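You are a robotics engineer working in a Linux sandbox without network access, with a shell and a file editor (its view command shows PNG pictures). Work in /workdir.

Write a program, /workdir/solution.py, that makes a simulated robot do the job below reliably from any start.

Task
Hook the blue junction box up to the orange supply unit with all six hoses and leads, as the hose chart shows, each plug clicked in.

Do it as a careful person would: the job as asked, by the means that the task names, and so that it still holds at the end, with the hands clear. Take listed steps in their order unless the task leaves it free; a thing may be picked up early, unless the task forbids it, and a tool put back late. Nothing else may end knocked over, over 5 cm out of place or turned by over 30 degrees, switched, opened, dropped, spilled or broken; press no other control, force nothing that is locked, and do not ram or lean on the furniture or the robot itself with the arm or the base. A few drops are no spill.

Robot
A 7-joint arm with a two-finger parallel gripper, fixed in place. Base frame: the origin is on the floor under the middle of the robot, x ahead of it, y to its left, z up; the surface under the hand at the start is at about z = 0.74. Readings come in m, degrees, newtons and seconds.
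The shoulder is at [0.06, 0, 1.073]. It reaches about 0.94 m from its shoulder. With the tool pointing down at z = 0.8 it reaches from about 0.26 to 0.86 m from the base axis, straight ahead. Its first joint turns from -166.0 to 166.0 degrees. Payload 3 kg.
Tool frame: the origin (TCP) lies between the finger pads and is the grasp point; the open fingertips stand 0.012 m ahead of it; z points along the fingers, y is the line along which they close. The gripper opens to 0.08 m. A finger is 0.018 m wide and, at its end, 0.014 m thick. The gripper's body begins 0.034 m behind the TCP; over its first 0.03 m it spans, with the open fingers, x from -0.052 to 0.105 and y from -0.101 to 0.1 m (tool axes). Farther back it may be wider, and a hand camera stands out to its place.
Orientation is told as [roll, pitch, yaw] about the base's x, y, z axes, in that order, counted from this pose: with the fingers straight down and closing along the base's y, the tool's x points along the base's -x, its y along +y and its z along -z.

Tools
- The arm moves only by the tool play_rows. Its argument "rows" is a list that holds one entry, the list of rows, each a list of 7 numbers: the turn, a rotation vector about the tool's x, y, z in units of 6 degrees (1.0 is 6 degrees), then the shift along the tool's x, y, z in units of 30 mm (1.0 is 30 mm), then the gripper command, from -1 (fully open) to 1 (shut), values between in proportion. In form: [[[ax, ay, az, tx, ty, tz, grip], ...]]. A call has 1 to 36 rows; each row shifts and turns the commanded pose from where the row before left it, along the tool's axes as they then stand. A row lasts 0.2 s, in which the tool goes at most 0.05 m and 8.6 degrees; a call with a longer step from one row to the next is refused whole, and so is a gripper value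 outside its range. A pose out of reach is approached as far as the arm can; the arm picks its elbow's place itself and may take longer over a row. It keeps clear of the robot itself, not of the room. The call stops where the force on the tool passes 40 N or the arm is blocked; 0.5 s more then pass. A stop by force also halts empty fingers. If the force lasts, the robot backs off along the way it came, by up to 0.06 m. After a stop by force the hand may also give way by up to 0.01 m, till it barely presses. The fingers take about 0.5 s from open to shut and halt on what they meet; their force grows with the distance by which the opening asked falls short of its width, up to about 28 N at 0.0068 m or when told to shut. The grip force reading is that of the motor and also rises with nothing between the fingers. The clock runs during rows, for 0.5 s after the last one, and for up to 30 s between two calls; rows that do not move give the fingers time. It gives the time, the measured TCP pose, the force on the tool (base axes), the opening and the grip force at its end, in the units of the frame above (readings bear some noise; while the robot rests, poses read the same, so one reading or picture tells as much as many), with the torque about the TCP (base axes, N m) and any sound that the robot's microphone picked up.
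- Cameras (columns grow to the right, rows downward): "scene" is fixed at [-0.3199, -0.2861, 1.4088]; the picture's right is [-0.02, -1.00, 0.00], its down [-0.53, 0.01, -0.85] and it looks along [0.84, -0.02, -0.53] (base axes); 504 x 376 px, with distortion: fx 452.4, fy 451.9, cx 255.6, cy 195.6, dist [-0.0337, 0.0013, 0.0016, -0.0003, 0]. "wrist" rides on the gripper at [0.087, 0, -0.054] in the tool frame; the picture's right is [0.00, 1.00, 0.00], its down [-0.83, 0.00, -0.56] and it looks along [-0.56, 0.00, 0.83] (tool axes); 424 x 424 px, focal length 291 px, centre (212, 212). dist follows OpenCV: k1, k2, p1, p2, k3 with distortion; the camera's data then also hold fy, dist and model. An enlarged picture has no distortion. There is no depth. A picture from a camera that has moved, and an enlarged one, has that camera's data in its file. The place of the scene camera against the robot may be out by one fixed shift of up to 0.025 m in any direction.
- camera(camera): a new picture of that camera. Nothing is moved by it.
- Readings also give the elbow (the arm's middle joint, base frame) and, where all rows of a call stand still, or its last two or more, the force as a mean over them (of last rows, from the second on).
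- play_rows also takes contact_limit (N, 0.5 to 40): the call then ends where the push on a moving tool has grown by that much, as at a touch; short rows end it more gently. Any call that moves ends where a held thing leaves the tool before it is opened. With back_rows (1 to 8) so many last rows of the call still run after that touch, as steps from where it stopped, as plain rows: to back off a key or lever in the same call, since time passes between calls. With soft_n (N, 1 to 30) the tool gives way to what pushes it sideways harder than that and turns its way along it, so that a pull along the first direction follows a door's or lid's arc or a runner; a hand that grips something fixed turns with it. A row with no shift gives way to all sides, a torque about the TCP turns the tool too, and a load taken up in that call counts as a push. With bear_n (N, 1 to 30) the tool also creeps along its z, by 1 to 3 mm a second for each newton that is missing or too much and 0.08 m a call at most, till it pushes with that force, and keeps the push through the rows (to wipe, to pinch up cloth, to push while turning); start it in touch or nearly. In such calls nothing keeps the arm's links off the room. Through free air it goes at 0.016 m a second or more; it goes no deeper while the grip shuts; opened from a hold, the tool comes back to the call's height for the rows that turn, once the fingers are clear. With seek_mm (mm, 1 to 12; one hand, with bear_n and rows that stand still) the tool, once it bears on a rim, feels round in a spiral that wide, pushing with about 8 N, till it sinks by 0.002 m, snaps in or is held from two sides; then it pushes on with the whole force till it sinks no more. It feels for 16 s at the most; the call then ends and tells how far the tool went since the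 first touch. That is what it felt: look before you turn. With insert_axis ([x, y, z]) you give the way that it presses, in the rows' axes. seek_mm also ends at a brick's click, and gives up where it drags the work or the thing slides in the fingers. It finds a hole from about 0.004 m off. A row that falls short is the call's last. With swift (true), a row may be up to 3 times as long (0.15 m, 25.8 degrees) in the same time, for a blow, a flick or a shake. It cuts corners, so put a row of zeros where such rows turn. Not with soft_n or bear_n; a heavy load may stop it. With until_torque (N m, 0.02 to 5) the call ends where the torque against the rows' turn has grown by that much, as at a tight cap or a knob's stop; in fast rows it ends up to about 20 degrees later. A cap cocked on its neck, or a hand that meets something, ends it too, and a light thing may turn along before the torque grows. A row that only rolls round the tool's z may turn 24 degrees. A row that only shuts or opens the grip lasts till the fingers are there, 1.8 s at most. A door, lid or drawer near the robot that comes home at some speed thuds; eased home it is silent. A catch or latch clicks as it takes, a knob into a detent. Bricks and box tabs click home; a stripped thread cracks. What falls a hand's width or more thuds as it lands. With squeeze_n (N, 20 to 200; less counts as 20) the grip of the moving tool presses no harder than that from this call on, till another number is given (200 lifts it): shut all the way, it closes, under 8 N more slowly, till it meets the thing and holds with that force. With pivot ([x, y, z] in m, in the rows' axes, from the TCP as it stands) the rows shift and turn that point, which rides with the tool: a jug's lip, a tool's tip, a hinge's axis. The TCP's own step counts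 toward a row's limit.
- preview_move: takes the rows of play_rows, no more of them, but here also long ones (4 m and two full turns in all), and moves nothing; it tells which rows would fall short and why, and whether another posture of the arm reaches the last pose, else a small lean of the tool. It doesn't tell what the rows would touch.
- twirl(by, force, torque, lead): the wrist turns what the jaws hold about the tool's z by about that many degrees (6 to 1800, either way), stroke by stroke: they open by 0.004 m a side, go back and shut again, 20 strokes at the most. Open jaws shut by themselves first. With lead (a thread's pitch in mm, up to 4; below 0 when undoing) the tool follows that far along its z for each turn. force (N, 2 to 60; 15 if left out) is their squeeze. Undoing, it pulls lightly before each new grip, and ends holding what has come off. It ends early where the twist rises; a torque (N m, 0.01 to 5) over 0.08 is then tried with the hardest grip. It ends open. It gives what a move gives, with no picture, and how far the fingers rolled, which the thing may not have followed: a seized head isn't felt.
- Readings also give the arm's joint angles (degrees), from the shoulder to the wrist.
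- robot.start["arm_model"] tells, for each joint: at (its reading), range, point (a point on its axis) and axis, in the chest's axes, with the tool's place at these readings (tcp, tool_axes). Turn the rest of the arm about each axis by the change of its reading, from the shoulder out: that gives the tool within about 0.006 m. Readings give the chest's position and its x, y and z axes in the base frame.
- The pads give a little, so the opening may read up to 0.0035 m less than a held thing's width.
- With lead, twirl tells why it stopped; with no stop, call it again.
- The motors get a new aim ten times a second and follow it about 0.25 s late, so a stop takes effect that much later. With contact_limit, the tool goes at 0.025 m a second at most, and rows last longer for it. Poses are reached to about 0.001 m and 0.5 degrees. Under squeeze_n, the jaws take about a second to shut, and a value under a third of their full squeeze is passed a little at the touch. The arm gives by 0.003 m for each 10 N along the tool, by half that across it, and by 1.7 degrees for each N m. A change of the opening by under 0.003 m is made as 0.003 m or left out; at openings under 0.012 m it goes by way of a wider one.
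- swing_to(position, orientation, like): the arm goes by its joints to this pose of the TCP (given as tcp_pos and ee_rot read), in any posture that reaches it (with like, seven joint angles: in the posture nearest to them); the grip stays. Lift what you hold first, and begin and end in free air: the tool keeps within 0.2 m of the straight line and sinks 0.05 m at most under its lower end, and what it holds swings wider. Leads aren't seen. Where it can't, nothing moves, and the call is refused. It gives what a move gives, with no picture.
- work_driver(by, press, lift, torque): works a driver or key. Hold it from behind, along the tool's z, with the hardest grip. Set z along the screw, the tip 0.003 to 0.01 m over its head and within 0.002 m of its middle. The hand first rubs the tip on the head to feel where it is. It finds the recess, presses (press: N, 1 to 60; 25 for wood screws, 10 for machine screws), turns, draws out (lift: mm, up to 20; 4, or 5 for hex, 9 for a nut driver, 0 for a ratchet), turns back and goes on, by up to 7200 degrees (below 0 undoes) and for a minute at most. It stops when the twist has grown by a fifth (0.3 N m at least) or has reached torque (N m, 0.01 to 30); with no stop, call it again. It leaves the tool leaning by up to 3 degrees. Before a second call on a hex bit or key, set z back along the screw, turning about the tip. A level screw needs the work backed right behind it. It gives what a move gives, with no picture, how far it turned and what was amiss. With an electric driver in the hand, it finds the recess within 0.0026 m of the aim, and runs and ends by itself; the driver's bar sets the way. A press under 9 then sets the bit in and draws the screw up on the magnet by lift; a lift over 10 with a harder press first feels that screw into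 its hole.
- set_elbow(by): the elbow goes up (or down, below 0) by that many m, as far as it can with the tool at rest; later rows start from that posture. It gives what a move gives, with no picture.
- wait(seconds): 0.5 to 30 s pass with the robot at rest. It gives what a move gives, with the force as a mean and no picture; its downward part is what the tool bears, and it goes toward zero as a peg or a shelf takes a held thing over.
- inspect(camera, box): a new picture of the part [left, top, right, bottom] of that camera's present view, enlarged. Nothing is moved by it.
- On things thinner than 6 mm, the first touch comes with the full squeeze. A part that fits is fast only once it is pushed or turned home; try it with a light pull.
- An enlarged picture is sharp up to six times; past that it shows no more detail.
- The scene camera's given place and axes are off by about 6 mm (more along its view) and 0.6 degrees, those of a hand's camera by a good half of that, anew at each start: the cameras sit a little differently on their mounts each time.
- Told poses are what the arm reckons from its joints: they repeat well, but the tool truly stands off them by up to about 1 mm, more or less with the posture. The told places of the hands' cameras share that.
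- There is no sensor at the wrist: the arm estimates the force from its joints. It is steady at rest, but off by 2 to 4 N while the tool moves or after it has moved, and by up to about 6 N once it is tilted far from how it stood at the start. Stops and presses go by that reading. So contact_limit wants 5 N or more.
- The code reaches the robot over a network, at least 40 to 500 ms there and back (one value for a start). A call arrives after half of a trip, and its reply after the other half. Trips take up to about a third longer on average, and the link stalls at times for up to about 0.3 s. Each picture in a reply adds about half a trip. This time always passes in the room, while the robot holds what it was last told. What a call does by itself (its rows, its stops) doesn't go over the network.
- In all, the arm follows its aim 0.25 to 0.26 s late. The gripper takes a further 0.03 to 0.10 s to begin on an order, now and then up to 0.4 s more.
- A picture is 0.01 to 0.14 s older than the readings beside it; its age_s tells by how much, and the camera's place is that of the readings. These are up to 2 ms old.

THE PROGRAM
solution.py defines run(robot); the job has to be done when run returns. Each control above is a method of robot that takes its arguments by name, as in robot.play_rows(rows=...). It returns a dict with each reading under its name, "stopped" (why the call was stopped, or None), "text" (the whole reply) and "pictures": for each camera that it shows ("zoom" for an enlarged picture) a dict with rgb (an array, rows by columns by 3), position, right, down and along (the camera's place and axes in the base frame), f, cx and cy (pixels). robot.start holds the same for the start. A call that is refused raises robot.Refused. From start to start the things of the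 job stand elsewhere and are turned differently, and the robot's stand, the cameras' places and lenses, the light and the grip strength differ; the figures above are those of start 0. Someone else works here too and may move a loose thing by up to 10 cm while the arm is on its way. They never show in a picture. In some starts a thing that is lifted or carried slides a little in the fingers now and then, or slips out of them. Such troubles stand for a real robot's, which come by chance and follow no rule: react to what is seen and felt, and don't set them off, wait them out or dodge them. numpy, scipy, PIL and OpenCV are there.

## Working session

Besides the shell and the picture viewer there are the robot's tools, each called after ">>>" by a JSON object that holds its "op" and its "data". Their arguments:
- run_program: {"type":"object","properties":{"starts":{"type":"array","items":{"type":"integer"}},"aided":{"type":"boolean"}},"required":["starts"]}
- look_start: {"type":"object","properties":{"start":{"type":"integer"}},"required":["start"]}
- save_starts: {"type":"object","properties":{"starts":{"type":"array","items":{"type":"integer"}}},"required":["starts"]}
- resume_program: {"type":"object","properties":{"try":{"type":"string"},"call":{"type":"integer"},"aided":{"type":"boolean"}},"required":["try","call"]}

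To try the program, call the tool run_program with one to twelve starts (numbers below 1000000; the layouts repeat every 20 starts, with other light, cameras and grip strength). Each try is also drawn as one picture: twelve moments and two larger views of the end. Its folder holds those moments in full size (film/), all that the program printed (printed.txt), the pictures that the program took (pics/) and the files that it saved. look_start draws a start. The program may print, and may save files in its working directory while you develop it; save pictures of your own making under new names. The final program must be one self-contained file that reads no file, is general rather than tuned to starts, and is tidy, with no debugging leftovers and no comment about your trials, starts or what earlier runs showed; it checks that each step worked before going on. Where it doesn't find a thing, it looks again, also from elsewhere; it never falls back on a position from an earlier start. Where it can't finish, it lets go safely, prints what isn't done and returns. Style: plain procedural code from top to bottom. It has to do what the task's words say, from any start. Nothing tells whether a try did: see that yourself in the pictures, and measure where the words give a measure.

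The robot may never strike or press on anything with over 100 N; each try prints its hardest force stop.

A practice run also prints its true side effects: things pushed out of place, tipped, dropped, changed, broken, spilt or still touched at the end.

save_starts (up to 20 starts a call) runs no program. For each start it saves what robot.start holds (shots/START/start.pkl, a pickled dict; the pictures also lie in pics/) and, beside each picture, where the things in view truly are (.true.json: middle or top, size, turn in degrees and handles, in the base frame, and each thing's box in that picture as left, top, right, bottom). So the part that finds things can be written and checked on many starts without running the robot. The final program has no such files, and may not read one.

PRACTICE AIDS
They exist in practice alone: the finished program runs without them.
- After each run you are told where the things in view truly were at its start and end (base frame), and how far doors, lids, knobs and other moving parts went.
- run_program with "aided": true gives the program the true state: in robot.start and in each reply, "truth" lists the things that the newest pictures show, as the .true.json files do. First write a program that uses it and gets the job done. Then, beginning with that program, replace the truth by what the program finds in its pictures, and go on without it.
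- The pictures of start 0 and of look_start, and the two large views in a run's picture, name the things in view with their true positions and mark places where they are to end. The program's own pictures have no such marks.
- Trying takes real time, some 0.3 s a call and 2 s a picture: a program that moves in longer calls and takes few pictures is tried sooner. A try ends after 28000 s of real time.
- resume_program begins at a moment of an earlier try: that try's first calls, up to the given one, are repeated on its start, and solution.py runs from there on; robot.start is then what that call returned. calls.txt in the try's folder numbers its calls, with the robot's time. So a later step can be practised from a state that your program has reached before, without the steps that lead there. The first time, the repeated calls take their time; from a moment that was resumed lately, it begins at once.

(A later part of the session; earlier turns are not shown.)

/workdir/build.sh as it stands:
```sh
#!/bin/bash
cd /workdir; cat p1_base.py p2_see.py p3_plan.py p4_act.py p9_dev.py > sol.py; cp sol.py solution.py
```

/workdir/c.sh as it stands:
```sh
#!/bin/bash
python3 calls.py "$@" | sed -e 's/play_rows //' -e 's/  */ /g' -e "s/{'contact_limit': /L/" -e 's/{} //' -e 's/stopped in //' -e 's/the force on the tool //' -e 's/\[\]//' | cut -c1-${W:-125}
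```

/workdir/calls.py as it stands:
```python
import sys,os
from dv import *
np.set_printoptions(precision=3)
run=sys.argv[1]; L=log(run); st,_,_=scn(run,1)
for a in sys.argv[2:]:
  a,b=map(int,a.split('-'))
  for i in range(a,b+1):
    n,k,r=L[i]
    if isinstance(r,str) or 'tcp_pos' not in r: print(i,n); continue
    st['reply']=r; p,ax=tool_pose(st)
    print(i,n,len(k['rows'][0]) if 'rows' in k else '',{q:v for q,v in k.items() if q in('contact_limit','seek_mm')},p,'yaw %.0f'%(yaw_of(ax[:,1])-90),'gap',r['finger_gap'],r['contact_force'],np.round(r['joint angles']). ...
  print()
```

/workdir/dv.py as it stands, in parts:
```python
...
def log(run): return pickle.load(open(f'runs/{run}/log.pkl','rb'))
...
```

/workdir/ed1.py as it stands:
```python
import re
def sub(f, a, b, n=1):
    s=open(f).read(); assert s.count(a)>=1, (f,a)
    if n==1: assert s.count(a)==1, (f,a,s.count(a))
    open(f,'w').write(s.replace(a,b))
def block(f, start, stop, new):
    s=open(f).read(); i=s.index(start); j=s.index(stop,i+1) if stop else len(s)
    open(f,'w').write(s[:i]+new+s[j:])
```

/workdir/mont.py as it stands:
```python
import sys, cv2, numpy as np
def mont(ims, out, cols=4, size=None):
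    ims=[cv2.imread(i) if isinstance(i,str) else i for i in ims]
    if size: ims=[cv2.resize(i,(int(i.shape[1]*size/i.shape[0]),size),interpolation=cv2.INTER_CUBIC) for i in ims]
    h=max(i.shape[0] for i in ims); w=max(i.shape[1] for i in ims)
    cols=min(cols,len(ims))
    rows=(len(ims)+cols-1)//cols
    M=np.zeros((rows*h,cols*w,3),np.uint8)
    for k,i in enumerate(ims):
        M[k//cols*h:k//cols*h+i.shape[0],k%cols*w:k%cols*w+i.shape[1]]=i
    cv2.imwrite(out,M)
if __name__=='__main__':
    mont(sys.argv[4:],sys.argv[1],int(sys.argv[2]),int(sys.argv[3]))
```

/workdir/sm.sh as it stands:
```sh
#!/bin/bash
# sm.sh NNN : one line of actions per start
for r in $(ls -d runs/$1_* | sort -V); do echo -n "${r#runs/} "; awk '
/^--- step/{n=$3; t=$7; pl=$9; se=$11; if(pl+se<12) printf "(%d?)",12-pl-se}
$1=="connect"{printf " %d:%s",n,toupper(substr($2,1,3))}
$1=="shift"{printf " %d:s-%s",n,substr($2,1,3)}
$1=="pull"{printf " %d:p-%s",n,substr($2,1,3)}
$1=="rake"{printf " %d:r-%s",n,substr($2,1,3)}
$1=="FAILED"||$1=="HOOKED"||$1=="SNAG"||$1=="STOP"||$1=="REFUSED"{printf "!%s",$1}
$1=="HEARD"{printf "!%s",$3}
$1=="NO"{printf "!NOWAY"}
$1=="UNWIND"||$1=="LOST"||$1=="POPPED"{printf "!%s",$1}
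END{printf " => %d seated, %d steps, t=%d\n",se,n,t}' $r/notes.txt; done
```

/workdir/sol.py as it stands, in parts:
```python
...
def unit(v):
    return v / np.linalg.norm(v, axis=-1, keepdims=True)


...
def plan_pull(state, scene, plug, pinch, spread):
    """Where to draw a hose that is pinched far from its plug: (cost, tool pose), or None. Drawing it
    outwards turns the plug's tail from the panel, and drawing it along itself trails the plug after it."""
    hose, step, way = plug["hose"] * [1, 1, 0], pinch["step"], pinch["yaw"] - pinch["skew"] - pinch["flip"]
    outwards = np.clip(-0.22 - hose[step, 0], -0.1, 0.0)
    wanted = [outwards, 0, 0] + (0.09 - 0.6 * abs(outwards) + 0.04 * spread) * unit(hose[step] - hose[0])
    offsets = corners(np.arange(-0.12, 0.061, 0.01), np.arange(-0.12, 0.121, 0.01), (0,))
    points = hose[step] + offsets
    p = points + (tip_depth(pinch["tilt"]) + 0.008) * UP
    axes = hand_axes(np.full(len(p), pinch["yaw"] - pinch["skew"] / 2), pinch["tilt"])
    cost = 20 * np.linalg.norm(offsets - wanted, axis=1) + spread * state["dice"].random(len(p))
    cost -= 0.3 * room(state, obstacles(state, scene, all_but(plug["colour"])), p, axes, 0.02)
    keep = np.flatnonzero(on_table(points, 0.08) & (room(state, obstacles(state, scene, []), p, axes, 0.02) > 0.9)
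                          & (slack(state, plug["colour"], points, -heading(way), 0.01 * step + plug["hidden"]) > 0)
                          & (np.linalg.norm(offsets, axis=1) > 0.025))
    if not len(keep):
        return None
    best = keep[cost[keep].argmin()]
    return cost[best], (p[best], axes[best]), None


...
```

View /workdir/v/m.png

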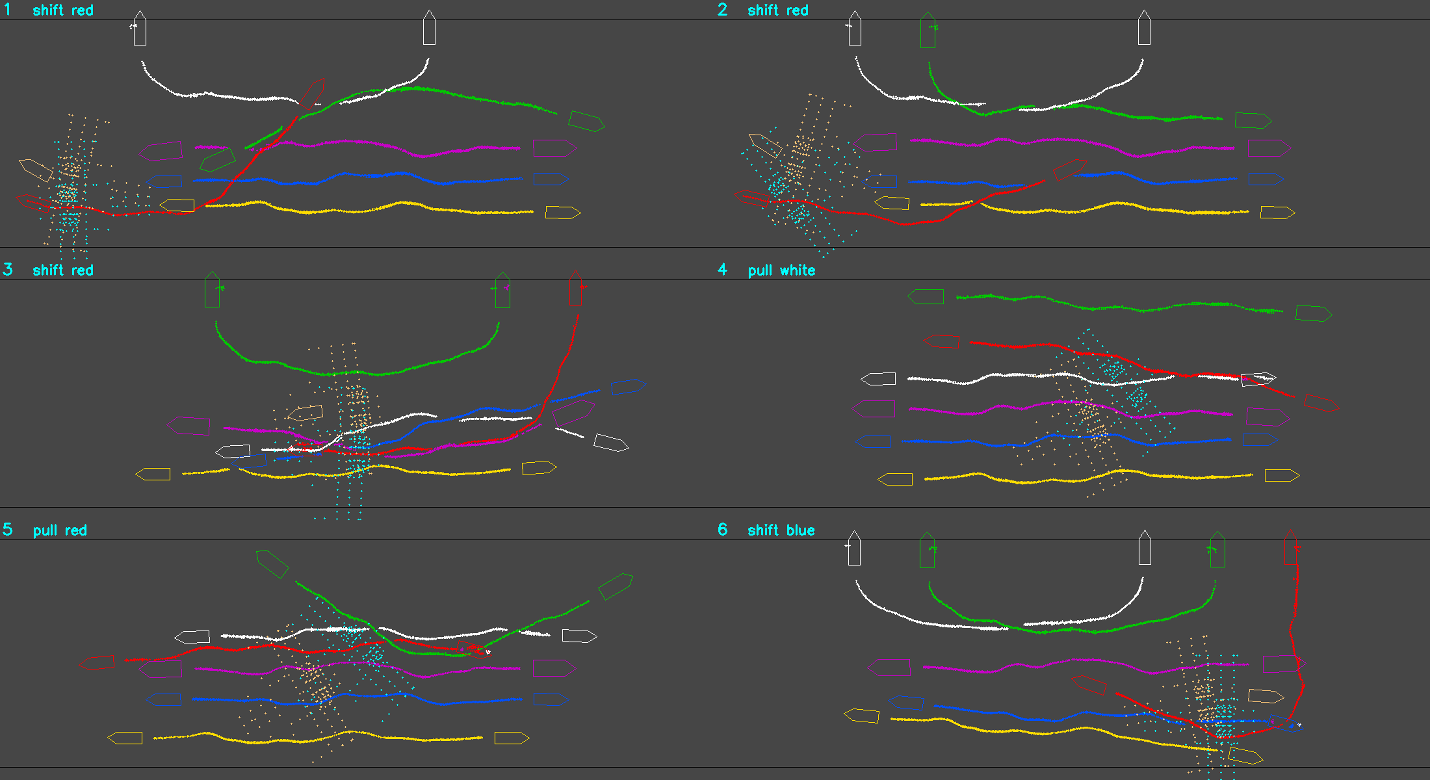

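```bash
cd /workdir && cat > ed2.py <<'E'
from ed1 import *
sub('p3_plan.py','''    wanted = [outwards, 0, 0] + (0.09 - 0.6 * abs(outwards) + 0.04 * spread) * unit(hose[step] - hose[0])
''','''    along = min(0.09 - 0.6 * abs(outwards) + 0.04 * spread, max(0.48 - abs(hose[-1, 1]), 0.02))
    wanted = [outwards, 0, 0] + along * unit(hose[step] - hose[0])
''')
E
python3 ed2.py && ./build.sh && python3 -m pyflakes sol.py 2>/dev/null | head
```

```text
(no output)
```

>>> {"op": "run_program", "data": {"starts": [112,113,114,115,116,117,118,119,121,122,123,131], "aided": true}}

```text
start 112: the program ran to its end; ended at 1068 s after 622 calls; force stops 0; side effects: none; picture: runs/017_start112/film.png
truly, at the start (base frame, m): white air hose middle [0.571, 0.213, 0.744]; white plug middle [0.567, 0.504, 0.748], turned 1.0 degrees; white plug middle [0.576, -0.078, 0.748], turned 1.0 degrees; yellow gas hose middle [0.434, 0.246, 0.744]; yellow plug middle [0.434, 0.537, 0.748], turned 0.0 degrees; yellow plug middle [0.434, -0.045, 0.748], turned 0.0 degrees; green control lead middle [0.67, 0.093, 0.744]; green plug middle [0.682, 0.385, 0.75], turned -2.0 degrees; green plug middle [0.657, -0.199, 0.75], turned -2.0 degrees; blue water hose middle [0.469, 0.15, 0.744]; blue plug middle [0.469, 0.442, 0.748], turned 0.0 degrees; blue plug middle [0.469, -0.142, 0.748], turned 0.0 degrees; red water hose middle [0.534, 0.03, 0.744]; red plug middle [0.531, 0.321, 0.748], turned 0.0 degrees; red plug middle [0.523, -0.261, 0.748], turned -3.0 degrees; black welding lead middle [0.515, 0.15, 0.745]
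truly, at the end (base frame, m): white air hose middle [0.603, 0.265, 0.775]; white plug middle [0.696, 0.485, 0.795], turned -89.0 degrees; white plug middle [0.696, 0.04, 0.794], turned 92.0 degrees; yellow gas hose middle [0.565, 0.261, 0.772]; yellow plug middle [0.696, 0.429, 0.795], turned -89.0 degrees; yellow plug middle [0.696, 0.095, 0.795], turned 91.0 degrees; green control lead middle [0.601, 0.15, 0.771]; green plug middle [0.693, 0.372, 0.795], turned 89.0 degrees; green plug middle [0.693, -0.073, 0.795], turned 90.0 degrees; blue water hose middle [0.565, 0.149, 0.774]; blue plug middle [0.696, 0.317, 0.795], turned -90.0 degrees; blue plug middle [0.696, -0.017, 0.795], turned 90.0 degrees; red water hose middle [0.601, 0.039, 0.777]; red plug middle [0.696, 0.26, 0.795], turned -88.0 degrees; red plug middle [0.696, -0.184, 0.795], turned 90.0 degrees; black welding lead middle [0.557, 0.037, 0.768]
All six hoses are connected at both ends.
real 821 steps 19 {'shift': 4, 'pull': 3, 'UNWIND': 2}

start 113: the program ran to its end; ended at 1447 s after 696 calls; force stops 0; side effects: none; picture: runs/017_start113/film.png
truly, at the start (base frame, m): white air hose middle [0.355, 0.444, 0.744]; white plug middle [0.16, 0.66, 0.748], turned 38.0 degrees; white plug middle [0.557, 0.234, 0.748], turned 43.0 degrees; yellow gas hose middle [0.326, 0.283, 0.744]; yellow plug middle [0.128, 0.496, 0.748], turned 43.0 degrees; yellow plug middle [0.524, 0.07, 0.748], turned 43.0 degrees; green control lead middle [0.477, 0.48, 0.744]; green plug middle [0.287, 0.703, 0.75], turned 36.0 degrees; green plug middle [0.67, 0.263, 0.75], turned 41.0 degrees; blue water hose middle [0.305, 0.392, 0.744]; blue plug middle [0.107, 0.607, 0.748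], turned 43.0 degrees; blue plug middle [0.503, 0.179, 0.748], turned 43.0 degrees; red water hose middle [0.416, 0.458, 0.744]; red plug middle [0.214, 0.668, 0.748], turned 43.0 degrees; red plug middle [0.618, 0.248, 0.748], turned 44.0 degrees; black welding lead middle [0.303, 0.521, 0.747]
truly, at the end (base frame, m): white air hose middle [0.309, 0.541, 0.778]; white plug middle [0.22, 0.764, 0.795], turned -44.0 degrees; white plug middle [0.535, 0.449, 0.795], turned 134.0 degrees; yellow gas hose middle [0.285, 0.514, 0.773]; yellow plug middle [0.26, 0.725, 0.795], turned -44.0 degrees; yellow plug middle [0.496, 0.489, 0.795], turned 136.0 degrees; green control lead middle [0.391, 0.46, 0.773]; green plug middle [0.297, 0.683, 0.795], turned -44.0 degrees; green plug middle [0.612, 0.368, 0.795], turned 135.0 degrees; blue water hose middle [0.363, 0.435, 0.773]; blue plug middle [0.339, 0.646, 0.795], turned -44.0 degrees; blue plug middle [0.575, 0.41, 0.794], turned 138.0 degrees; red water hose middle [0.469, 0.383, 0.778]; red plug middle [0.379, 0.606, 0.795], turned -43.0 degrees; red plug middle [0.694, 0.291, 0.795], turned 135.0 degrees; black welding lead middle [0.436, 0.348, 0.77]
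All six hoses are connected at both ends.
real 1026 steps 22 {'shift': 7, 'pull': 3, 'NO WAY': 1, 'UNWIND': 6}

start 114: the program ran to its end; ended at 1333 s after 739 calls; force stops 0; side effects: none; picture: runs/017_start114/film.png
truly, at the start (base frame, m): white air hose middle [0.563, 0.2, 0.744]; white plug middle [0.563, 0.491, 0.748], turned 0.0 degrees; white plug middle [0.563, -0.091, 0.748], turned 0.0 degrees; yellow gas hose middle [0.421, 0.092, 0.744]; yellow plug middle [0.408, 0.383, 0.748], turned 2.0 degrees; yellow plug middle [0.433, -0.198, 0.748], turned 2.0 degrees; green control lead middle [0.665, 0.186, 0.744]; green plug middle [0.661, 0.478, 0.75], turned 0.0 degrees; green plug middle [0.666, -0.106, 0.75], turned 0.0 degrees; blue water hose middle [0.469, 0.2, 0.744]; blue plug middle [0.469, 0.492, 0.748], turned 0.0 degrees; blue plug middle [0.469, -0.092, 0.748], turned 0.0 degrees; red water hose middle [0.612, 0.144, 0.744]; red plug middle [0.604, 0.436, 0.748], turned 2.0 degrees; red plug middle [0.619, -0.147, 0.748], turned 2.0 degrees; black welding lead middle [0.515, 0.2, 0.745]
truly, at the end (base frame, m): white air hose middle [0.603, 0.314, 0.776]; white plug middle [0.696, 0.534, 0.795], turned -88.0 degrees; white plug middle [0.696, 0.089, 0.795], turned 90.0 degrees; yellow gas hose middle [0.565, 0.312, 0.771]; yellow plug middle [0.696, 0.479, 0.795], turned -89.0 degrees; yellow plug middle [0.696, 0.145, 0.795], turned 89.0 degrees; green control lead middle [0.602, 0.2, 0.772]; green plug middle [0.693, 0.422, 0.794], turned -92.0 degrees; green plug middle [0.693, -0.022, 0.794], turned -92.0 degrees; blue water hose middle [0.565, 0.201, 0.775]; blue plug middle [0.696, 0.367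, 0.795], turned -90.0 degrees; blue plug middle [0.696, 0.033, 0.795], turned 90.0 degrees; red water hose middle [0.602, 0.089, 0.775]; red plug middle [0.696, 0.31, 0.795], turned -87.0 degrees; red plug middle [0.696, -0.135, 0.795], turned 90.0 degrees; black welding lead middle [0.557, 0.087, 0.768]
All six hoses are connected at both ends.
real 1000 steps 23 {'shift': 8, 'UNWIND': 1, 'FAILED': 2, 'pull': 1}

start 115: the program ran to its end; ended at 1349 s after 766 calls; force stops 0; side effects: none; picture: runs/017_start115/film.png
truly, at the start (base frame, m): white air hose middle [0.513, 0.099, 0.744]; white plug middle [0.524, 0.39, 0.748], turned -2.0 degrees; white plug middle [0.501, -0.192, 0.748], turned -2.0 degrees; yellow gas hose middle [0.37, 0.142, 0.744]; yellow plug middle [0.37, 0.433, 0.748], turned -1.0 degrees; yellow plug middle [0.373, -0.149, 0.748], turned 0.0 degrees; green control lead middle [0.614, 0.082, 0.744]; green plug middle [0.618, 0.374, 0.75], turned -3.0 degrees; green plug middle [0.607, -0.209, 0.75], turned -4.0 degrees; blue water hose middle [0.407, 0.185, 0.746]; blue plug middle [0.437, 0.465, 0.748], turned -19.0 degrees; blue plug middle [0.507, -0.073, 0.761], turned 43.0 degrees; red water hose middle [0.581, 0.011, 0.745]; red plug middle [0.645, 0.295, 0.749], turned -7.0 degrees; red plug middle [0.527, -0.275, 0.748], turned -7.0 degrees; black welding lead middle [0.5, -0.045, 0.747]
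truly, at the end (base frame, m): white air hose middle [0.551, 0.214, 0.776]; white plug middle [0.646, 0.434, 0.795], turned -88.0 degrees; white plug middle [0.646, -0.01, 0.795], turned 89.0 degrees; yellow gas hose middle [0.516, 0.211, 0.77]; yellow plug middle [0.646, 0.379, 0.795], turned -89.0 degrees; yellow plug middle [0.646, 0.045, 0.795], turned 90.0 degrees; green control lead middle [0.548, 0.098, 0.772]; green plug middle [0.643, 0.322, 0.794], turned -88.0 degrees; green plug middle [0.643, -0.123, 0.795], turned -92.0 degrees; blue water hose middle [0.515, 0.101, 0.772]; blue plug middle [0.646, 0.267, 0.795], turned -90.0 degrees; blue plug middle [0.646, -0.067, 0.795], turned 90.0 degrees; red water hose middle [0.553, -0.01, 0.773]; red plug middle [0.646, 0.21, 0.795], turned -87.0 degrees; red plug middle [0.646, -0.234, 0.795], turned 90.0 degrees; black welding lead middle [0.508, -0.013, 0.766]
All six hoses are connected at both ends.
real 1025 steps 25 {'shift': 11, 'pull': 1, 'FAILED': 1}

start 116: the program ran to its end; ended at 2121 s after 1055 calls; force stops 0; side effects: none; picture: runs/017_start116/film.png
truly, at the start (base frame, m): white air hose middle [0.611, 0.149, 0.744]; white plug middle [0.609, 0.44, 0.748], turned 0.0 degrees; white plug middle [0.614, -0.142, 0.748], turned 0.0 degrees; yellow gas hose middle [0.488, 0.049, 0.744]; yellow plug middle [0.482, 0.34, 0.748], turned 1.0 degrees; yellow plug middle [0.495, -0.242, 0.748], turned 1.0 degrees; green control lead middle [0.706, -0.007, 0.744]; green plug middle [0.721, 0.285, 0.75], turned -3.0 degrees; green plug middle [0.688, -0.298, 0.75], turned -3.0 degrees; blue water hose middle [0.527, 0.149, 0.744]; blue plug middle [0.518, 0.44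, 0.748], turned 2.0 degrees; blue plug middle [0.534, -0.143, 0.748], turned 1.0 degrees; red water hose middle [0.68, 0.136, 0.744]; red plug middle [0.7, 0.427, 0.748], turned -4.0 degrees; red plug middle [0.658, -0.155, 0.748], turned -4.0 degrees; black welding lead middle [0.562, -0.004, 0.745]
truly, at the end (base frame, m): white air hose middle [0.653, 0.216, 0.78]; white plug middle [0.746, 0.435, 0.795], turned -89.0 degrees; white plug middle [0.746, -0.009, 0.795], turned 90.0 degrees; yellow gas hose middle [0.629, 0.226, 0.77]; yellow plug middle [0.746, 0.379, 0.795], turned -88.0 degrees; yellow plug middle [0.746, 0.045, 0.795], turned 90.0 degrees; green control lead middle [0.65, 0.1, 0.77]; green plug middle [0.743, 0.323, 0.795], turned -89.0 degrees; green plug middle [0.743, -0.122, 0.795], turned 90.0 degrees; blue water hose middle [0.615, 0.1, 0.772]; blue plug middle [0.746, 0.267, 0.795], turned -88.0 degrees; blue plug middle [0.746, -0.066, 0.795], turned 92.0 degrees; red water hose middle [0.652, -0.01, 0.774]; red plug middle [0.746, 0.211, 0.795], turned -87.0 degrees; red plug middle [0.746, -0.234, 0.795], turned 90.0 degrees; black welding lead middle [0.608, -0.011, 0.766]
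All six hoses are connected at both ends.
real 1370 steps 29 {'shift': 15, 'SNAG': 10, 'UNWIND': 1}

start 117: the program ran to its end; ended at 969 s after 562 calls; force stops 0; side effects: none; picture: runs/017_start117/film.png
truly, at the start (base frame, m): white air hose middle [0.613, 0.1, 0.744]; white plug middle [0.613, 0.391, 0.748], turned 0.0 degrees; white plug middle [0.613, -0.191, 0.748], turned 0.0 degrees; yellow gas hose middle [0.467, 0.069, 0.744]; yellow plug middle [0.459, 0.36, 0.748], turned 1.0 degrees; yellow plug middle [0.474, -0.222, 0.748], turned 1.0 degrees; green control lead middle [0.715, 0.132, 0.744]; green plug middle [0.716, 0.424, 0.75], turned 0.0 degrees; green plug middle [0.714, -0.16, 0.75], turned 0.0 degrees; blue water hose middle [0.518, 0.092, 0.744]; blue plug middle [0.518, 0.383, 0.748], turned 0.0 degrees; blue plug middle [0.519, -0.2, 0.748], turned 0.0 degrees; red water hose middle [0.668, 0.054, 0.744]; red plug middle [0.669, 0.346, 0.748], turned 0.0 degrees; red plug middle [0.665, -0.237, 0.748], turned 0.0 degrees; black welding lead middle [0.565, 0.1, 0.745]
truly, at the end (base frame, m): white air hose middle [0.652, 0.213, 0.777]; white plug middle [0.746, 0.434, 0.795], turned -88.0 degrees; white plug middle [0.746, -0.011, 0.795], turned 90.0 degrees; yellow gas hose middle [0.615, 0.211, 0.771]; yellow plug middle [0.746, 0.379, 0.795], turned -89.0 degrees; yellow plug middle [0.746, 0.045, 0.795], turned 89.0 degrees; green control lead middle [0.651, 0.099, 0.771]; green plug middle [0.743, 0.323, 0.795], turned -89.0 degrees; green plug middle [0.743, -0.123, 0.795], turned -91.0 degrees; blue water hose middle [0.615, 0.101, 0.772]; blue plug middle [0.746, 0.267, 0.795],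 turned -89.0 degrees; blue plug middle [0.746, -0.067, 0.795], turned 92.0 degrees; red water hose middle [0.652, -0.012, 0.774]; red plug middle [0.746, 0.211, 0.795], turned -89.0 degrees; red plug middle [0.746, -0.235, 0.795], turned -91.0 degrees; black welding lead middle [0.607, -0.012, 0.768]
All six hoses are connected at both ends.
real 738 steps 17 {'shift': 5}

start 118: the program ran to its end; ended at 2843 s after 2128 calls; force stops 0; side effects: none; picture: runs/017_start118/film.png
truly, at the start (base frame, m): white air hose middle [0.349, 0.533, 0.748]; white plug middle [0.192, 0.777, 0.748], turned 31.0 degrees; white plug middle [0.501, 0.288, 0.749], turned 17.0 degrees; yellow gas hose middle [0.243, 0.333, 0.744]; yellow plug middle [0.031, 0.532, 0.748], turned 47.0 degrees; yellow plug middle [0.455, 0.133, 0.748], turned 47.0 degrees; green control lead middle [0.481, 0.48, 0.744]; green plug middle [0.288, 0.699, 0.75], turned 36.0 degrees; green plug middle [0.69, 0.278, 0.75], turned 47.0 degrees; blue water hose middle [0.296, 0.367, 0.744]; blue plug middle [0.09, 0.573, 0.748], turned 45.0 degrees; blue plug middle [0.502, 0.161, 0.748], turned 45.0 degrees; red water hose middle [0.449, 0.404, 0.748]; red plug middle [0.232, 0.598, 0.748], turned 48.0 degrees; red plug middle [0.662, 0.207, 0.748], turned -133.0 degrees; black welding lead middle [0.329, 0.4, 0.745]
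truly, at the end (base frame, m): white air hose middle [0.311, 0.541, 0.768]; white plug middle [0.22, 0.764, 0.795], turned 136.0 degrees; white plug middle [0.534, 0.45, 0.795], turned 133.0 degrees; yellow gas hose middle [0.243, 0.333, 0.744]; yellow plug middle [0.031, 0.532, 0.748], turned 47.0 degrees; yellow plug middle [0.455, 0.133, 0.748], turned 47.0 degrees; green control lead middle [0.392, 0.463, 0.774]; green plug middle [0.297, 0.682, 0.795], turned 136.0 degrees; green plug middle [0.612, 0.368, 0.795], turned 134.0 degrees; blue water hose middle [0.296, 0.367, 0.744]; blue plug middle [0.09, 0.573, 0.748], turned 45.0 degrees; red water hose middle [0.415, 0.312, 0.749]; red plug middle [0.316, 0.535, 0.75], turned 151.0 degrees; black welding lead middle [0.329, 0.399, 0.745]; black plug middle [0.119, 0.611, 0.752], turned 45.0 degrees; black plug middle [0.539, 0.188, 0.752], turned 45.0 degrees
Not connected: green plug at the supply box, red plug at the supply box, white plug at the supply box, black plug at the supply box, blue plug at the supply box, yellow plug at the supply box, red plug at the junction box, black plug at the junction box, blue plug at the junction box, yellow plug at the junction box
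real 1610 steps 50 {'shift': 35, 'pull': 7, 'UNWIND': 440, 'NO WAY': 5}

start 119: the program ran to its end; ended at 1148 s after 654 calls; force stops 1, the hardest at 40 N; side effects: none; picture: runs/017_start119/film.png
truly, at the start (base frame, m): white air hose middle [0.563, 0.2, 0.744]; white plug middle [0.563, 0.491, 0.748], turned 0.0 degrees; white plug middle [0.563, -0.091, 0.748], turned 0.0 degrees; yellow gas hose middle [0.423, 0.163, 0.744]; yellow plug middle [0.44, 0.454, 0.748], turned -3.0 degrees; yellow plug middle [0.406, -0.127, 0.748], turned -3.0 degrees; green control lead middle [0.669, 0.155, 0.744]; green plug middle [0.681, 0.447, 0.75], turned -2.0 degrees; green plug middle [0.656, -0.136, 0.75], turned -2.0 degrees; blue water hose middle [0.469, 0.246, 0.744]; blue plug middle [0.471, 0.538, 0.748], turned 0.0 degrees; blue plug middle [0.469, -0.045, 0.748], turned 0.0 degrees; red water hose middle [0.618, 0.251, 0.744]; red plug middle [0.63, 0.542, 0.748], turned -2.0 degrees; red plug middle [0.606, -0.04, 0.748], turned -2.0 degrees; black welding lead middle [0.515, 0.2, 0.745]
truly, at the end (base frame, m): white air hose middle [0.603, 0.314, 0.774]; white plug middle [0.696, 0.535, 0.795], turned -88.0 degrees; white plug middle [0.696, 0.09, 0.795], turned 89.0 degrees; yellow gas hose middle [0.565, 0.311, 0.771]; yellow plug middle [0.696, 0.479, 0.795], turned -89.0 degrees; yellow plug middle [0.696, 0.145, 0.795], turned 90.0 degrees; green control lead middle [0.602, 0.198, 0.77]; green plug middle [0.693, 0.423, 0.795], turned -89.0 degrees; green plug middle [0.693, -0.023, 0.795], turned 90.0 degrees; blue water hose middle [0.565, 0.2, 0.774]; blue plug middle [0.696, 0.367, 0.795], turned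 -89.0 degrees; blue plug middle [0.696, 0.033, 0.795], turned 90.0 degrees; red water hose middle [0.602, 0.089, 0.775]; red plug middle [0.696, 0.311, 0.795], turned -89.0 degrees; red plug middle [0.696, -0.134, 0.795], turned -92.0 degrees; black welding lead middle [0.557, 0.088, 0.769]
All six hoses are connected at both ends.
real 913 steps 21 {'shift': 5, 'pull': 3, 'FAILED': 1}

start 121: the program ran to its end; ended at 1455 s after 745 calls; force stops 0; side effects: none; picture: runs/017_start121/film.png
truly, at the start (base frame, m): white air hose middle [0.53, 0.197, 0.744]; white plug middle [0.533, 0.488, 0.748], turned -1.0 degrees; white plug middle [0.527, -0.094, 0.748], turned -1.0 degrees; yellow gas hose middle [0.364, 0.263, 0.744]; yellow plug middle [0.375, 0.554, 0.748], turned -2.0 degrees; yellow plug middle [0.354, -0.028, 0.748], turned -2.0 degrees; green control lead middle [0.606, 0.221, 0.746]; green plug middle [0.615, 0.512, 0.75], turned 0.0 degrees; green plug middle [0.615, -0.07, 0.751], turned 1.0 degrees; blue water hose middle [0.418, 0.2, 0.744]; blue plug middle [0.419, 0.492, 0.748], turned 0.0 degrees; blue plug middle [0.419, -0.091, 0.748], turned 0.0 degrees; red water hose middle [0.63, 0.089, 0.744]; red plug middle [0.632, 0.378, 0.748], turned 6.0 degrees; red plug middle [0.621, -0.201, 0.748], turned 0.0 degrees; black welding lead middle [0.465, 0.2, 0.745]
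truly, at the end (base frame, m): white air hose middle [0.552, 0.314, 0.776]; white plug middle [0.646, 0.535, 0.795], turned -89.0 degrees; white plug middle [0.646, 0.09, 0.795], turned 90.0 degrees; yellow gas hose middle [0.515, 0.311, 0.77]; yellow plug middle [0.646, 0.479, 0.795], turned -90.0 degrees; yellow plug middle [0.646, 0.145, 0.795], turned 91.0 degrees; green control lead middle [0.549, 0.2, 0.774]; green plug middle [0.643, 0.423, 0.795], turned -89.0 degrees; green plug middle [0.643, -0.022, 0.795], turned -93.0 degrees; blue water hose middle [0.515, 0.201, 0.774]; blue plug middle [0.646, 0.367, 0.795], turned -90.0 degrees; blue plug middle [0.646, 0.034, 0.795], turned 90.0 degrees; red water hose middle [0.554, 0.09, 0.774]; red plug middle [0.646, 0.311, 0.795], turned -89.0 degrees; red plug middle [0.647, -0.134, 0.795], turned 90.0 degrees; black welding lead middle [0.508, 0.089, 0.767]
All six hoses are connected at both ends.
real 1103 steps 24 {'shift': 10, 'FAILED': 2}

start 122: the program ran to its end; ended at 1220 s after 685 calls; force stops 0; side effects: none; picture: runs/017_start122/film.png
truly, at the start (base frame, m): white air hose middle [0.554, 0.263, 0.744]; white plug middle [0.578, 0.553, 0.748], turned -5.0 degrees; white plug middle [0.53, -0.027, 0.748], turned -5.0 degrees; yellow gas hose middle [0.362, 0.249, 0.744]; yellow plug middle [0.356, 0.54, 0.748], turned 1.0 degrees; yellow plug middle [0.368, -0.042, 0.748], turned 1.0 degrees; green control lead middle [0.613, 0.15, 0.744]; green plug middle [0.604, 0.442, 0.75], turned 1.0 degrees; green plug middle [0.629, -0.142, 0.75], turned 6.0 degrees; blue water hose middle [0.413, 0.218, 0.744]; blue plug middle [0.414, 0.51, 0.748], turned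 0.0 degrees; blue plug middle [0.414, -0.073, 0.748], turned 0.0 degrees; red water hose middle [0.641, 0.297, 0.744]; red plug middle [0.629, 0.588, 0.748], turned 0.0 degrees; red plug middle [0.656, 0.006, 0.748], turned 2.0 degrees; black welding lead middle [0.465, 0.25, 0.745]
truly, at the end (base frame, m): white air hose middle [0.552, 0.363, 0.777]; white plug middle [0.646, 0.584, 0.795], turned -88.0 degrees; white plug middle [0.646, 0.139, 0.795], turned 90.0 degrees; yellow gas hose middle [0.515, 0.361, 0.77]; yellow plug middle [0.646, 0.529, 0.795], turned -88.0 degrees; yellow plug middle [0.646, 0.195, 0.795], turned 90.0 degrees; green control lead middle [0.549, 0.249, 0.775]; green plug middle [0.643, 0.473, 0.795], turned -89.0 degrees; green plug middle [0.643, 0.027, 0.795], turned 90.0 degrees; blue water hose middle [0.515, 0.251, 0.773]; blue plug middle [0.646, 0.417, 0.795], turned -89.0 degrees; blue plug middle [0.646, 0.083, 0.795], turned 90.0 degrees; red water hose middle [0.553, 0.139, 0.775]; red plug middle [0.646, 0.361, 0.795], turned -88.0 degrees; red plug middle [0.646, -0.085, 0.795], turned 90.0 degrees; black welding lead middle [0.508, 0.137, 0.767]
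All six hoses are connected at both ends.
real 966 steps 22 {'shift': 8, 'rake': 1, 'pull': 1, 'NO WAY': 1}

start 123: the program ran to its end; ended at 1070 s after 589 calls; force stops 0; side effects: none; picture: runs/017_start123/film.png
truly, at the start (base frame, m): white air hose middle [0.641, 0.134, 0.747]; white plug middle [0.674, 0.412, 0.748], turned 4.0 degrees; white plug middle [0.489, -0.098, 0.75], turned -57.0 degrees; yellow gas hose middle [0.433, 0.151, 0.744]; yellow plug middle [0.456, 0.441, 0.748], turned -4.0 degrees; yellow plug middle [0.411, -0.139, 0.748], turned -4.0 degrees; green control lead middle [0.665, 0.016, 0.744]; green plug middle [0.645, 0.307, 0.75], turned 3.0 degrees; green plug middle [0.678, -0.275, 0.75], turned -2.0 degrees; blue water hose middle [0.466, 0.066, 0.744]; blue plug middle [0.466, 0.358, 0.748], turned 0.0 degrees; blue plug middle [0.469, -0.225, 0.748], turned 3.0 degrees; red water hose middle [0.57, -0.013, 0.744]; red plug middle [0.609, 0.276, 0.748], turned -8.0 degrees; red plug middle [0.53, -0.301, 0.748], turned -8.0 degrees; black welding lead middle [0.515, 0.1, 0.745]
truly, at the end (base frame, m): white air hose middle [0.604, 0.214, 0.772]; white plug middle [0.696, 0.434, 0.795], turned -88.0 degrees; white plug middle [0.696, -0.01, 0.795], turned 90.0 degrees; yellow gas hose middle [0.565, 0.211, 0.77]; yellow plug middle [0.696, 0.379, 0.795], turned -88.0 degrees; yellow plug middle [0.696, 0.045, 0.795], turned 90.0 degrees; green control lead middle [0.599, 0.099, 0.773]; green plug middle [0.693, 0.323, 0.795], turned -89.0 degrees; green plug middle [0.693, -0.123, 0.795], turned 90.0 degrees; blue water hose middle [0.565, 0.1, 0.773]; blue plug middle [0.696,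 0.267, 0.795], turned -89.0 degrees; blue plug middle [0.696, -0.067, 0.795], turned 91.0 degrees; red water hose middle [0.602, -0.011, 0.777]; red plug middle [0.696, 0.21, 0.795], turned -88.0 degrees; red plug middle [0.696, -0.235, 0.795], turned 90.0 degrees; black welding lead middle [0.558, -0.013, 0.768]
All six hoses are connected at both ends.
real 800 steps 18 {'shift': 5, 'pull': 1, 'UNWIND': 1}

start 131: the program ran to its end; ended at 970 s after 562 calls; force stops 1, the hardest at 40 N; side effects: none; picture: runs/017_start131/film.png
truly, at the start (base frame, m): white air hose middle [0.612, 0.128, 0.744]; white plug middle [0.615, 0.419, 0.748], turned -1.0 degrees; white plug middle [0.608, -0.163, 0.748], turned -1.0 degrees; yellow gas hose middle [0.463, 0.153, 0.744]; yellow plug middle [0.462, 0.444, 0.748], turned 0.0 degrees; yellow plug middle [0.464, -0.138, 0.748], turned 0.0 degrees; green control lead middle [0.725, 0.048, 0.744]; green plug middle [0.712, 0.34, 0.75], turned 3.0 degrees; green plug middle [0.74, -0.244, 0.75], turned 7.0 degrees; blue water hose middle [0.559, 0.244, 0.744]; blue plug middle [0.618, 0.529, 0.748], turned -12.0 degrees; blue plug middle [0.501, -0.041, 0.748], turned -11.0 degrees; red water hose middle [0.692, 0.157, 0.744]; red plug middle [0.703, 0.449, 0.748], turned -2.0 degrees; red plug middle [0.679, -0.134, 0.748], turned -2.0 degrees; black welding lead middle [0.561, 0.094, 0.747]
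truly, at the end (base frame, m): white air hose middle [0.653, 0.264, 0.776]; white plug middle [0.746, 0.484, 0.794], turned -84.0 degrees; white plug middle [0.746, 0.039, 0.795], turned 90.0 degrees; yellow gas hose middle [0.615, 0.262, 0.77]; yellow plug middle [0.746, 0.429, 0.795], turned -89.0 degrees; yellow plug middle [0.746, 0.095, 0.795], turned 91.0 degrees; green control lead middle [0.651, 0.15, 0.769]; green plug middle [0.743, 0.372, 0.795], turned -88.0 degrees; green plug middle [0.743, -0.073, 0.794], turned 92.0 degrees; blue water hose middle [0.615, 0.151, 0.771]; blue plug middle [0.746, 0.317, 0.795], turned -89.0 degrees; blue plug middle [0.746, -0.017, 0.794], turned 94.0 degrees; red water hose middle [0.653, 0.039, 0.775]; red plug middle [0.746, 0.26, 0.795], turned -88.0 degrees; red plug middle [0.746, -0.185, 0.795], turned 90.0 degrees; black welding lead middle [0.608, 0.037, 0.767]
All six hoses are connected at both ends.
real 798 steps 17 {'shift': 4, 'pull': 1}
```

```bash
cd /workdir && ./sm.sh 017 | sed 's/\(!UNWIND\)\{3,\}/!UNW*/g'; grep -n -m3 -B12 -A6 UNWIND runs/017_start118/notes.txt | cut -c1-170 | head -70
```

```text
017_start112  1:s-whi 2:p-gre 3:GRE 4:s-gre 5:s-gre 6:p-gre!UNWIND 7:p-gre!UNWIND 8:s-gre 9:GRE 10:WHI 11:WHI 12:RED 13:RED 14:BLA 15:BLA 16:YEL 17:YEL 18:BLU 19:BLU => 12 seated, 19 steps, t=1067
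017_start113  1:s-red 2:s-bla 3:s-red 4:p-gre 5:s-gre 6:GRE 7:s-gre 8:GRE 9:RED 10:RED 11:s-whi 12:WHI 13:p-whi 14:s-whi!NOWAY 15:BLA 16:p-whi 17:WHI!UNWIND!UNWIND 18:BLA!UNWIND!UNWIND 19:YEL!UNWIND!UNWIND 20:YEL 21:BLU 22:BLU => 12 seated, 22 steps, t=1443
017_start114  1:s-red!UNWIND 2:s-red 3:s-gre 4:s-gre 5:GRE 6:s-gre 7:GRE 8:RED 9:RED 10:WHI!FAILED 11:s-whi 12:WHI!FAILED 13:s-whi 14:p-whi 15:WHI 16:WHI 17:s-bla 18:BLA 19:BLA 20:YEL 21:YEL 22:BLU 23:BLU => 12 seated, 23 steps, t=1332
017_start115  1:s-bla 2:s-gre 3:s-gre 4:RED 5:s-red 6:RED 7:GRE 8:s-gre 9:s-whi 10:GRE 11:s-whi 12:WHI(1?) 13:s-blu 14:p-whi 15:s-whi 16:WHI 17:BLA 18:BLA 19:YEL 20:YEL 21:s-blu 22:BLU!STOP!FAILED 23:s-blu 24:BLU 25:BLU => 12 seated, 25 steps, t=1348
017_start116  1:s-red 2:s-red 3:s-gre 4:GRE 5:s-gre 6:GRE 7:RED 8:RED 9:WHI 10:WHI 11:BLA 12:BLA 13:YEL 14:YEL 15:BLU 16:BLU!POPPED(1?) 17:s-whi!SNAG(1?) 18:s-whi!SNAG(1?) 19:s-whi!SNAG(1?) 20:s-whi!SNAG 21:WHI!pop!POPPED(1?) 22:s-whi!SNAG(1?) 23:s-whi!SNAG(1?) 24:s-whi!SNAG(1?) 25:s-whi!UNWIND!SNAG(1?) 26:s-whi!SNAG(1?) 27:s-whi!SNAG!pop 28:s-whi 29:WHI => 12 seated, 29 steps, t=2117
017_start117  1:s-red 2:s-red 3:s-gre 4:s-gre 5:GRE 6:GRE 7:RED 8:RED 9:WHI 10:s-whi 11:WHI 12:BLA 13:BLA 14:YEL 15:YEL 16:BLU 17:BLU => 12 seated, 17 steps, t=967
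017_start118  1:s-whi 2:s-red 3:p-gre 4:s-gre 5:GRE 6:s-gre 7:GRE 8:WHI 9:WHI 10:p-red 11:s-red!UNW*(5?)!UNW*(7?) 13:s-bla!UNW*(8?)!UNWIND!UNWIND!POPPED!UNW*(9?) 15:p-whi!UNW*(8?) 16:s-whi!UNW*(9?) 17:s-whi!UNW*(9?) 18:s-whi!UNW*(8?) 19:s-whi!UNW*(9?) 20:s-whi!UNW*(8?) 21:s-whi!UNW*(8?) 22:p-whi!UNW*(9?)!NOWAY!UNW*(9?) 24:s-whi!UNW*(9?)!NOWAY!UNWIND!UNWIND!POPPED!UNW*(10?) 26:s-gre!UNW*(10?) 27:s-gre!UNW*(10?) 28:s-gre!UNW*(9?)!NOWAY!NOWAY 29:s-red!UNW*(8?) 30:s-whi!UNW*(9?) 31:s-gre!UNW*(10?) 32:s-gre!UNW*(10?) 33:s-gre!UNW*(10?) 34:s-gre!UNW*(10?) 35:s-gre!UNW*(10?) 36:s-gre!UNW*(10?) 37:s-gre!UNW*(10?) 38:p-whi!UNW*(10?) 39:s-gre!UNW*(10?) 40:s-gre!UNW*(10?) 41:p-whi!UNW*(9?) 42:s-whi!UNW*(9?) 43:s-whi!UNW*(10?) 44:s-whi!UNW*(9?)!NOWAY 45:s-whi!UNW*(10?) 46:s-gre!UNW*(10?) 47:s-whi!UNW*(10?) 48:p-gre!UNW*(10?) 49:s-gre!UNW*(10?) 50:s-gre!UNWIND => 2 seated, 50 steps, t=2842
017_start119  1:s-red 2:s-red!STOP 3:p-gre 4:p-gre 5:p-gre 6:s-gre 7:s-gre 8:GRE 9:GRE 10:WHI 11:WHI 12:RED!FAILED 13:s-red 14:RED 15:RED 16:BLA 17:BLA 18:YEL 19:YEL 20:BLU 21:BLU => 12 seated, 21 steps, t=1146
017_start121  1:s-whi 2:s-whi 3:s-gre 4:s-gre 5:s-red 6:RED!FAILED 7:s-red 8:RED 9:s-red 10:RED 11:s-gre 12:GRE 13:GRE 14:WHI 15:WHI!FAILED 16:s-whi 17:WHI 18:s-bla 19:BLA 20:BLA 21:YEL 22:YEL 23:BLU 24:BLU => 12 seated, 24 steps, t=1452
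017_start122  1:s-whi 2:s-whi 3:s-gre 4:s-gre 5:r-red 6:p-red 7:s-red 8:RED 9:s-red 10:RED 11:GRE 12:GRE!NOWAY 13:WHI 14:s-whi 15:WHI 16:BLA 17:BLA 18:YEL 19:s-yel 20:YEL 21:BLU 22:BLU => 12 seated, 22 steps, t=1218
017_start123  1:s-red 2:s-gre 3:s-gre 4:s-gre 5:p-whi 6:s-whi 7:WHI 8:WHI!UNWIND 9:GRE 10:GRE 11:RED 12:RED 13:BLA 14:BLA 15:YEL 16:YEL 17:BLU 18:BLU => 12 seated, 18 steps, t=1068
017_start131  1:s-red 2:s-red 3:p-gre!STOP 4:s-gre 5:GRE 6:GRE 7:RED 8:RED 9:s-whi 10:WHI 11:WHI 12:BLA 13:BLA 14:YEL 15:YEL 16:BLU 17:BLU => 12 seated, 17 steps, t=969
74---- step 10 call 282 t 643.1 plugs 8 seated 4
75-  hose red
76-  plans supply red 20:0.94 21:1.01
77-  pull red [ -0.165   0.22    0.009 105.352   0.   ] cost=-0.03046 step=20 p=[-0.13   0.027  0.04 ] yaw=97.35 skew=20 tilt=16 flip=0 opening=0.02784 to [-0.21  -0.013 
78-  down [0.147 0.739 0.597] [-2.0, -0.2, 1.7] 0.0281
79-  pinch 0.0049
80---- step 11 call 306 t 705.0 plugs 8 seated 4
81-  hose red blaj:0.5
82-  plans supply red 10:0.09 9:0.26 15:0.79
83-  shift red [-0.087  0.142  0.009 46.955  0.   ] cost=-0.2085 step=10 p=[-0.153  0.067  0.021] yaw=-5.997 skew=-58 tilt=25 flip=0 opening=0.06655 to [-0.197  0.082  0.
84-  down [0.07  0.858 0.234] [-1.4, 0.8, 2.3] 0.0671
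85-  pinch 0.0044
86:  UNWIND [-106.  -28.  162.  111. -145.  -33.  112.]
87:  UNWIND [-105.  -26.  162.  111. -149.  -33.  118.]
88:  UNWIND [-104.  -25.  160.  112. -149.  -33.  118.]
89-  UNWIND [-103.  -21.  156.  116. -150.  -33.  119.]
90-  UNWIND [ -97.  -18.  148.  119. -149.  -32.  120.]
91-  UNWIND [ -90.  -18.  140.  121. -147.  -33.  120.]
92-  UNWIND [ -83.  -17.  134.  122. -146.  -32.  120.]
93-  UNWIND [ -82.  -17.  131.  122. -145.  -33.  119.]
94-  UNWIND [ -82.  -16.  128.  124. -146.  -33.  118.]
```

```bash
cd /workdir && cat runs/017*/notes.txt | grep '  depth' | awk '{k=$3; n[k]++; if(!(k in lo)||$4<lo[k])lo[k]=$4; if(!(k in hi)||$4>hi[k])hi[k]=$4; if(!(k in ml)||$5<ml[k])ml[k]=$5; if($5>mh[k])mh[k]=$5; if($6>md[k])md[k]=$6} END{for(k in n)print k,n[k],"d",lo[k],hi[k],"match",ml[k],mh[k],"median max",md[k]}'; grep -e depth -e POPPED runs/017_start118/notes.txt
```

```text
red 28 d -1.25 1 match 0.356 0.5611 median max 0.3105
yellow 28 d -1 0.75 match 0.4245 0.6006 median max 0.3042
white 31 d -1 1 match 0.0976 0.5126 median max 0.2732
black 28 d -1 1 match 0.2856 0.5589 median max 0.2941
blue 28 d -1 1 match 0.448 0.5643 median max 0.3136
green 34 d -1 0.75 match 0.1417 0.5334 median max 0.2655
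  depth supply green -0.75 0.3776 0.244
  depth supply white 0.25 0.0976 0.06243
  POPPED supply white None
  depth junction green -0.5 0.3706 0.2034
  depth junction white -0.25 0.3031 0.2182
  depth supply green 0.25 0.2815 0.1582
  depth junction green -0.5 0.3693 0.2411
  depth junction white 0.25 0.285 0.2066
  depth supply green 0.25 0.1417 0.05186
  POPPED supply green None
  depth junction green -0.5 0.3808 0.2445
  depth junction white 0.25 0.293 0.215
```

```bash
cd /workdir && J=1 W=190 ./c.sh 017_start118 306-322; grep -e depth -e POPPED runs/017_start116/notes.txt | grep -e white -e POP; python3 - <<'E'
from dv import *
L=log('017_start118')
for i in range(310,322):
    if isinstance(L[i][2],dict):
        for k in L[i][2]:
            if 'reach' in k: print(i,L[i][2][k])
E
```

```text
306 camera
307 8 [-0.156 0.066 0.22 ] yaw -6 gap 0.0801 [-1.9, 0.2, 1.0] [-61 -4 122 142 -26 14 47]  
308 2 [-0.156 0.066 0.22 ] yaw -6 gap 0.0671 [-1.8, 0.2, 1.0] [-61 -4 122 142 -26 14 47]  
309 4 [-0.156 0.066 0.08 ] yaw -6 gap 0.0671 [-1.0, 0.7, 2.1] [-85 -27 149 141 -8 -7 39]  
310 3 [-0.152 0.066 0.044] yaw -6 gap 0.0671 [0.0, 0.3, 3.0] [-89 -34 153 139 -8 -11 40]  
311 6 L8} [-0.153 0.068 0.022] yaw -6 gap 0.0671 [-1.4, 0.8, 2.3] [-92 -37 156 137 -8 -14 40]  
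312 2 [-0.153 0.067 0.022] yaw -6 gap 0.0044 [-0.8, 1.6, 1.8] [-92 -37 156 137 -8 -14 40]  
313 12 L10} [-0.198 0.082 0.089] yaw 65 gap 0.0042 [0.5, 1.3, -0.6] [-116 -33 164 120 -114 -33 62]  
314 4 [-0.196 0.082 0.039] yaw 66 gap 0.0042 [0.5, -0.3, 1.3] [-118 -40 165 120 -102 -32 48]  
315 6 L8} [-0.196 0.081 0.022] yaw 66 gap 0.0042 [2.0, -0.1, 3.2] [-118 -42 164 120 -97 -32 43]  row 6: changed by as much as was asked; th 
316 2 [-0.197 0.081 0.022] yaw 66 gap 0.0182 [1.5, 0.2, 1.7] [-118 -42 164 121 -97 -32 43]  
317 11 L7} [-0.205 0.07 0.096] yaw 66 gap 0.0182 [0.3, -0.1, -1.0] [-118 -31 164 122 -113 -33 59] ['out of reach'] 
318 3 [-0.206 0.07 0.116] yaw 65 gap 0.0182 [-0.4, 0.0, 0.9] [-117 -28 163 122 -118 -33 65] ['out of reach'] 
319 2 [-0.206 0.07 0.116] yaw 65 gap 0.0798 [-0.4, -0.3, 1.2] [-117 -28 163 122 -118 -33 65]  
320 19 [-0.192 0.098 0.136] yaw 53 gap 0.0798 [-1.1, -1.7, 1.1] [-107 -29 163 110 -145 -33 112] ['out of reach'] 
321 6 [-0.194 0.096 0.141] yaw 53 gap 0.0798 [0.4, -0.3, -0.6] [-106 -28 162 111 -145 -33 112] ['out of reach'] 
322 17 [-0.194 0.097 0.142] yaw 52 gap 0.0798 [0.0, 1.0, 0.0] [-107 -28 164 110 -148 -33 116] ['out of reach'] 

  depth supply white 0.5 0.2691 0.154
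  POPPED supply white None
  depth junction white 0.25 0.488 0.2498
  depth supply white 0.25 0.26 0.1575
  POPPED supply white None
  depth junction white 0.25 0.3468 0.2043
  depth junction white 0.5 0.2959 0.1672
  depth supply white 0 0.3876 0.2137
  depth junction white 0.25 0.305 0.1696
317 row 5 (row 5: joint 3, 6 at its end (1 is at the shoulder); short by 0.011 m and 1.0 degrees)
318 row 1 (row 1: joint 3, 6 at its end (1 is at the shoulder); short by 0.022 m and 1.0 degrees)
320 row 3 (row 3: joint 3, 6 at its end (1 is at the shoulder); short by 0.009 m and 3.0 degrees)
321 row 1 (row 1: joint 3, 6 at its end (1 is at the shoulder); short by 0.035 m and 0.0 degrees)
```

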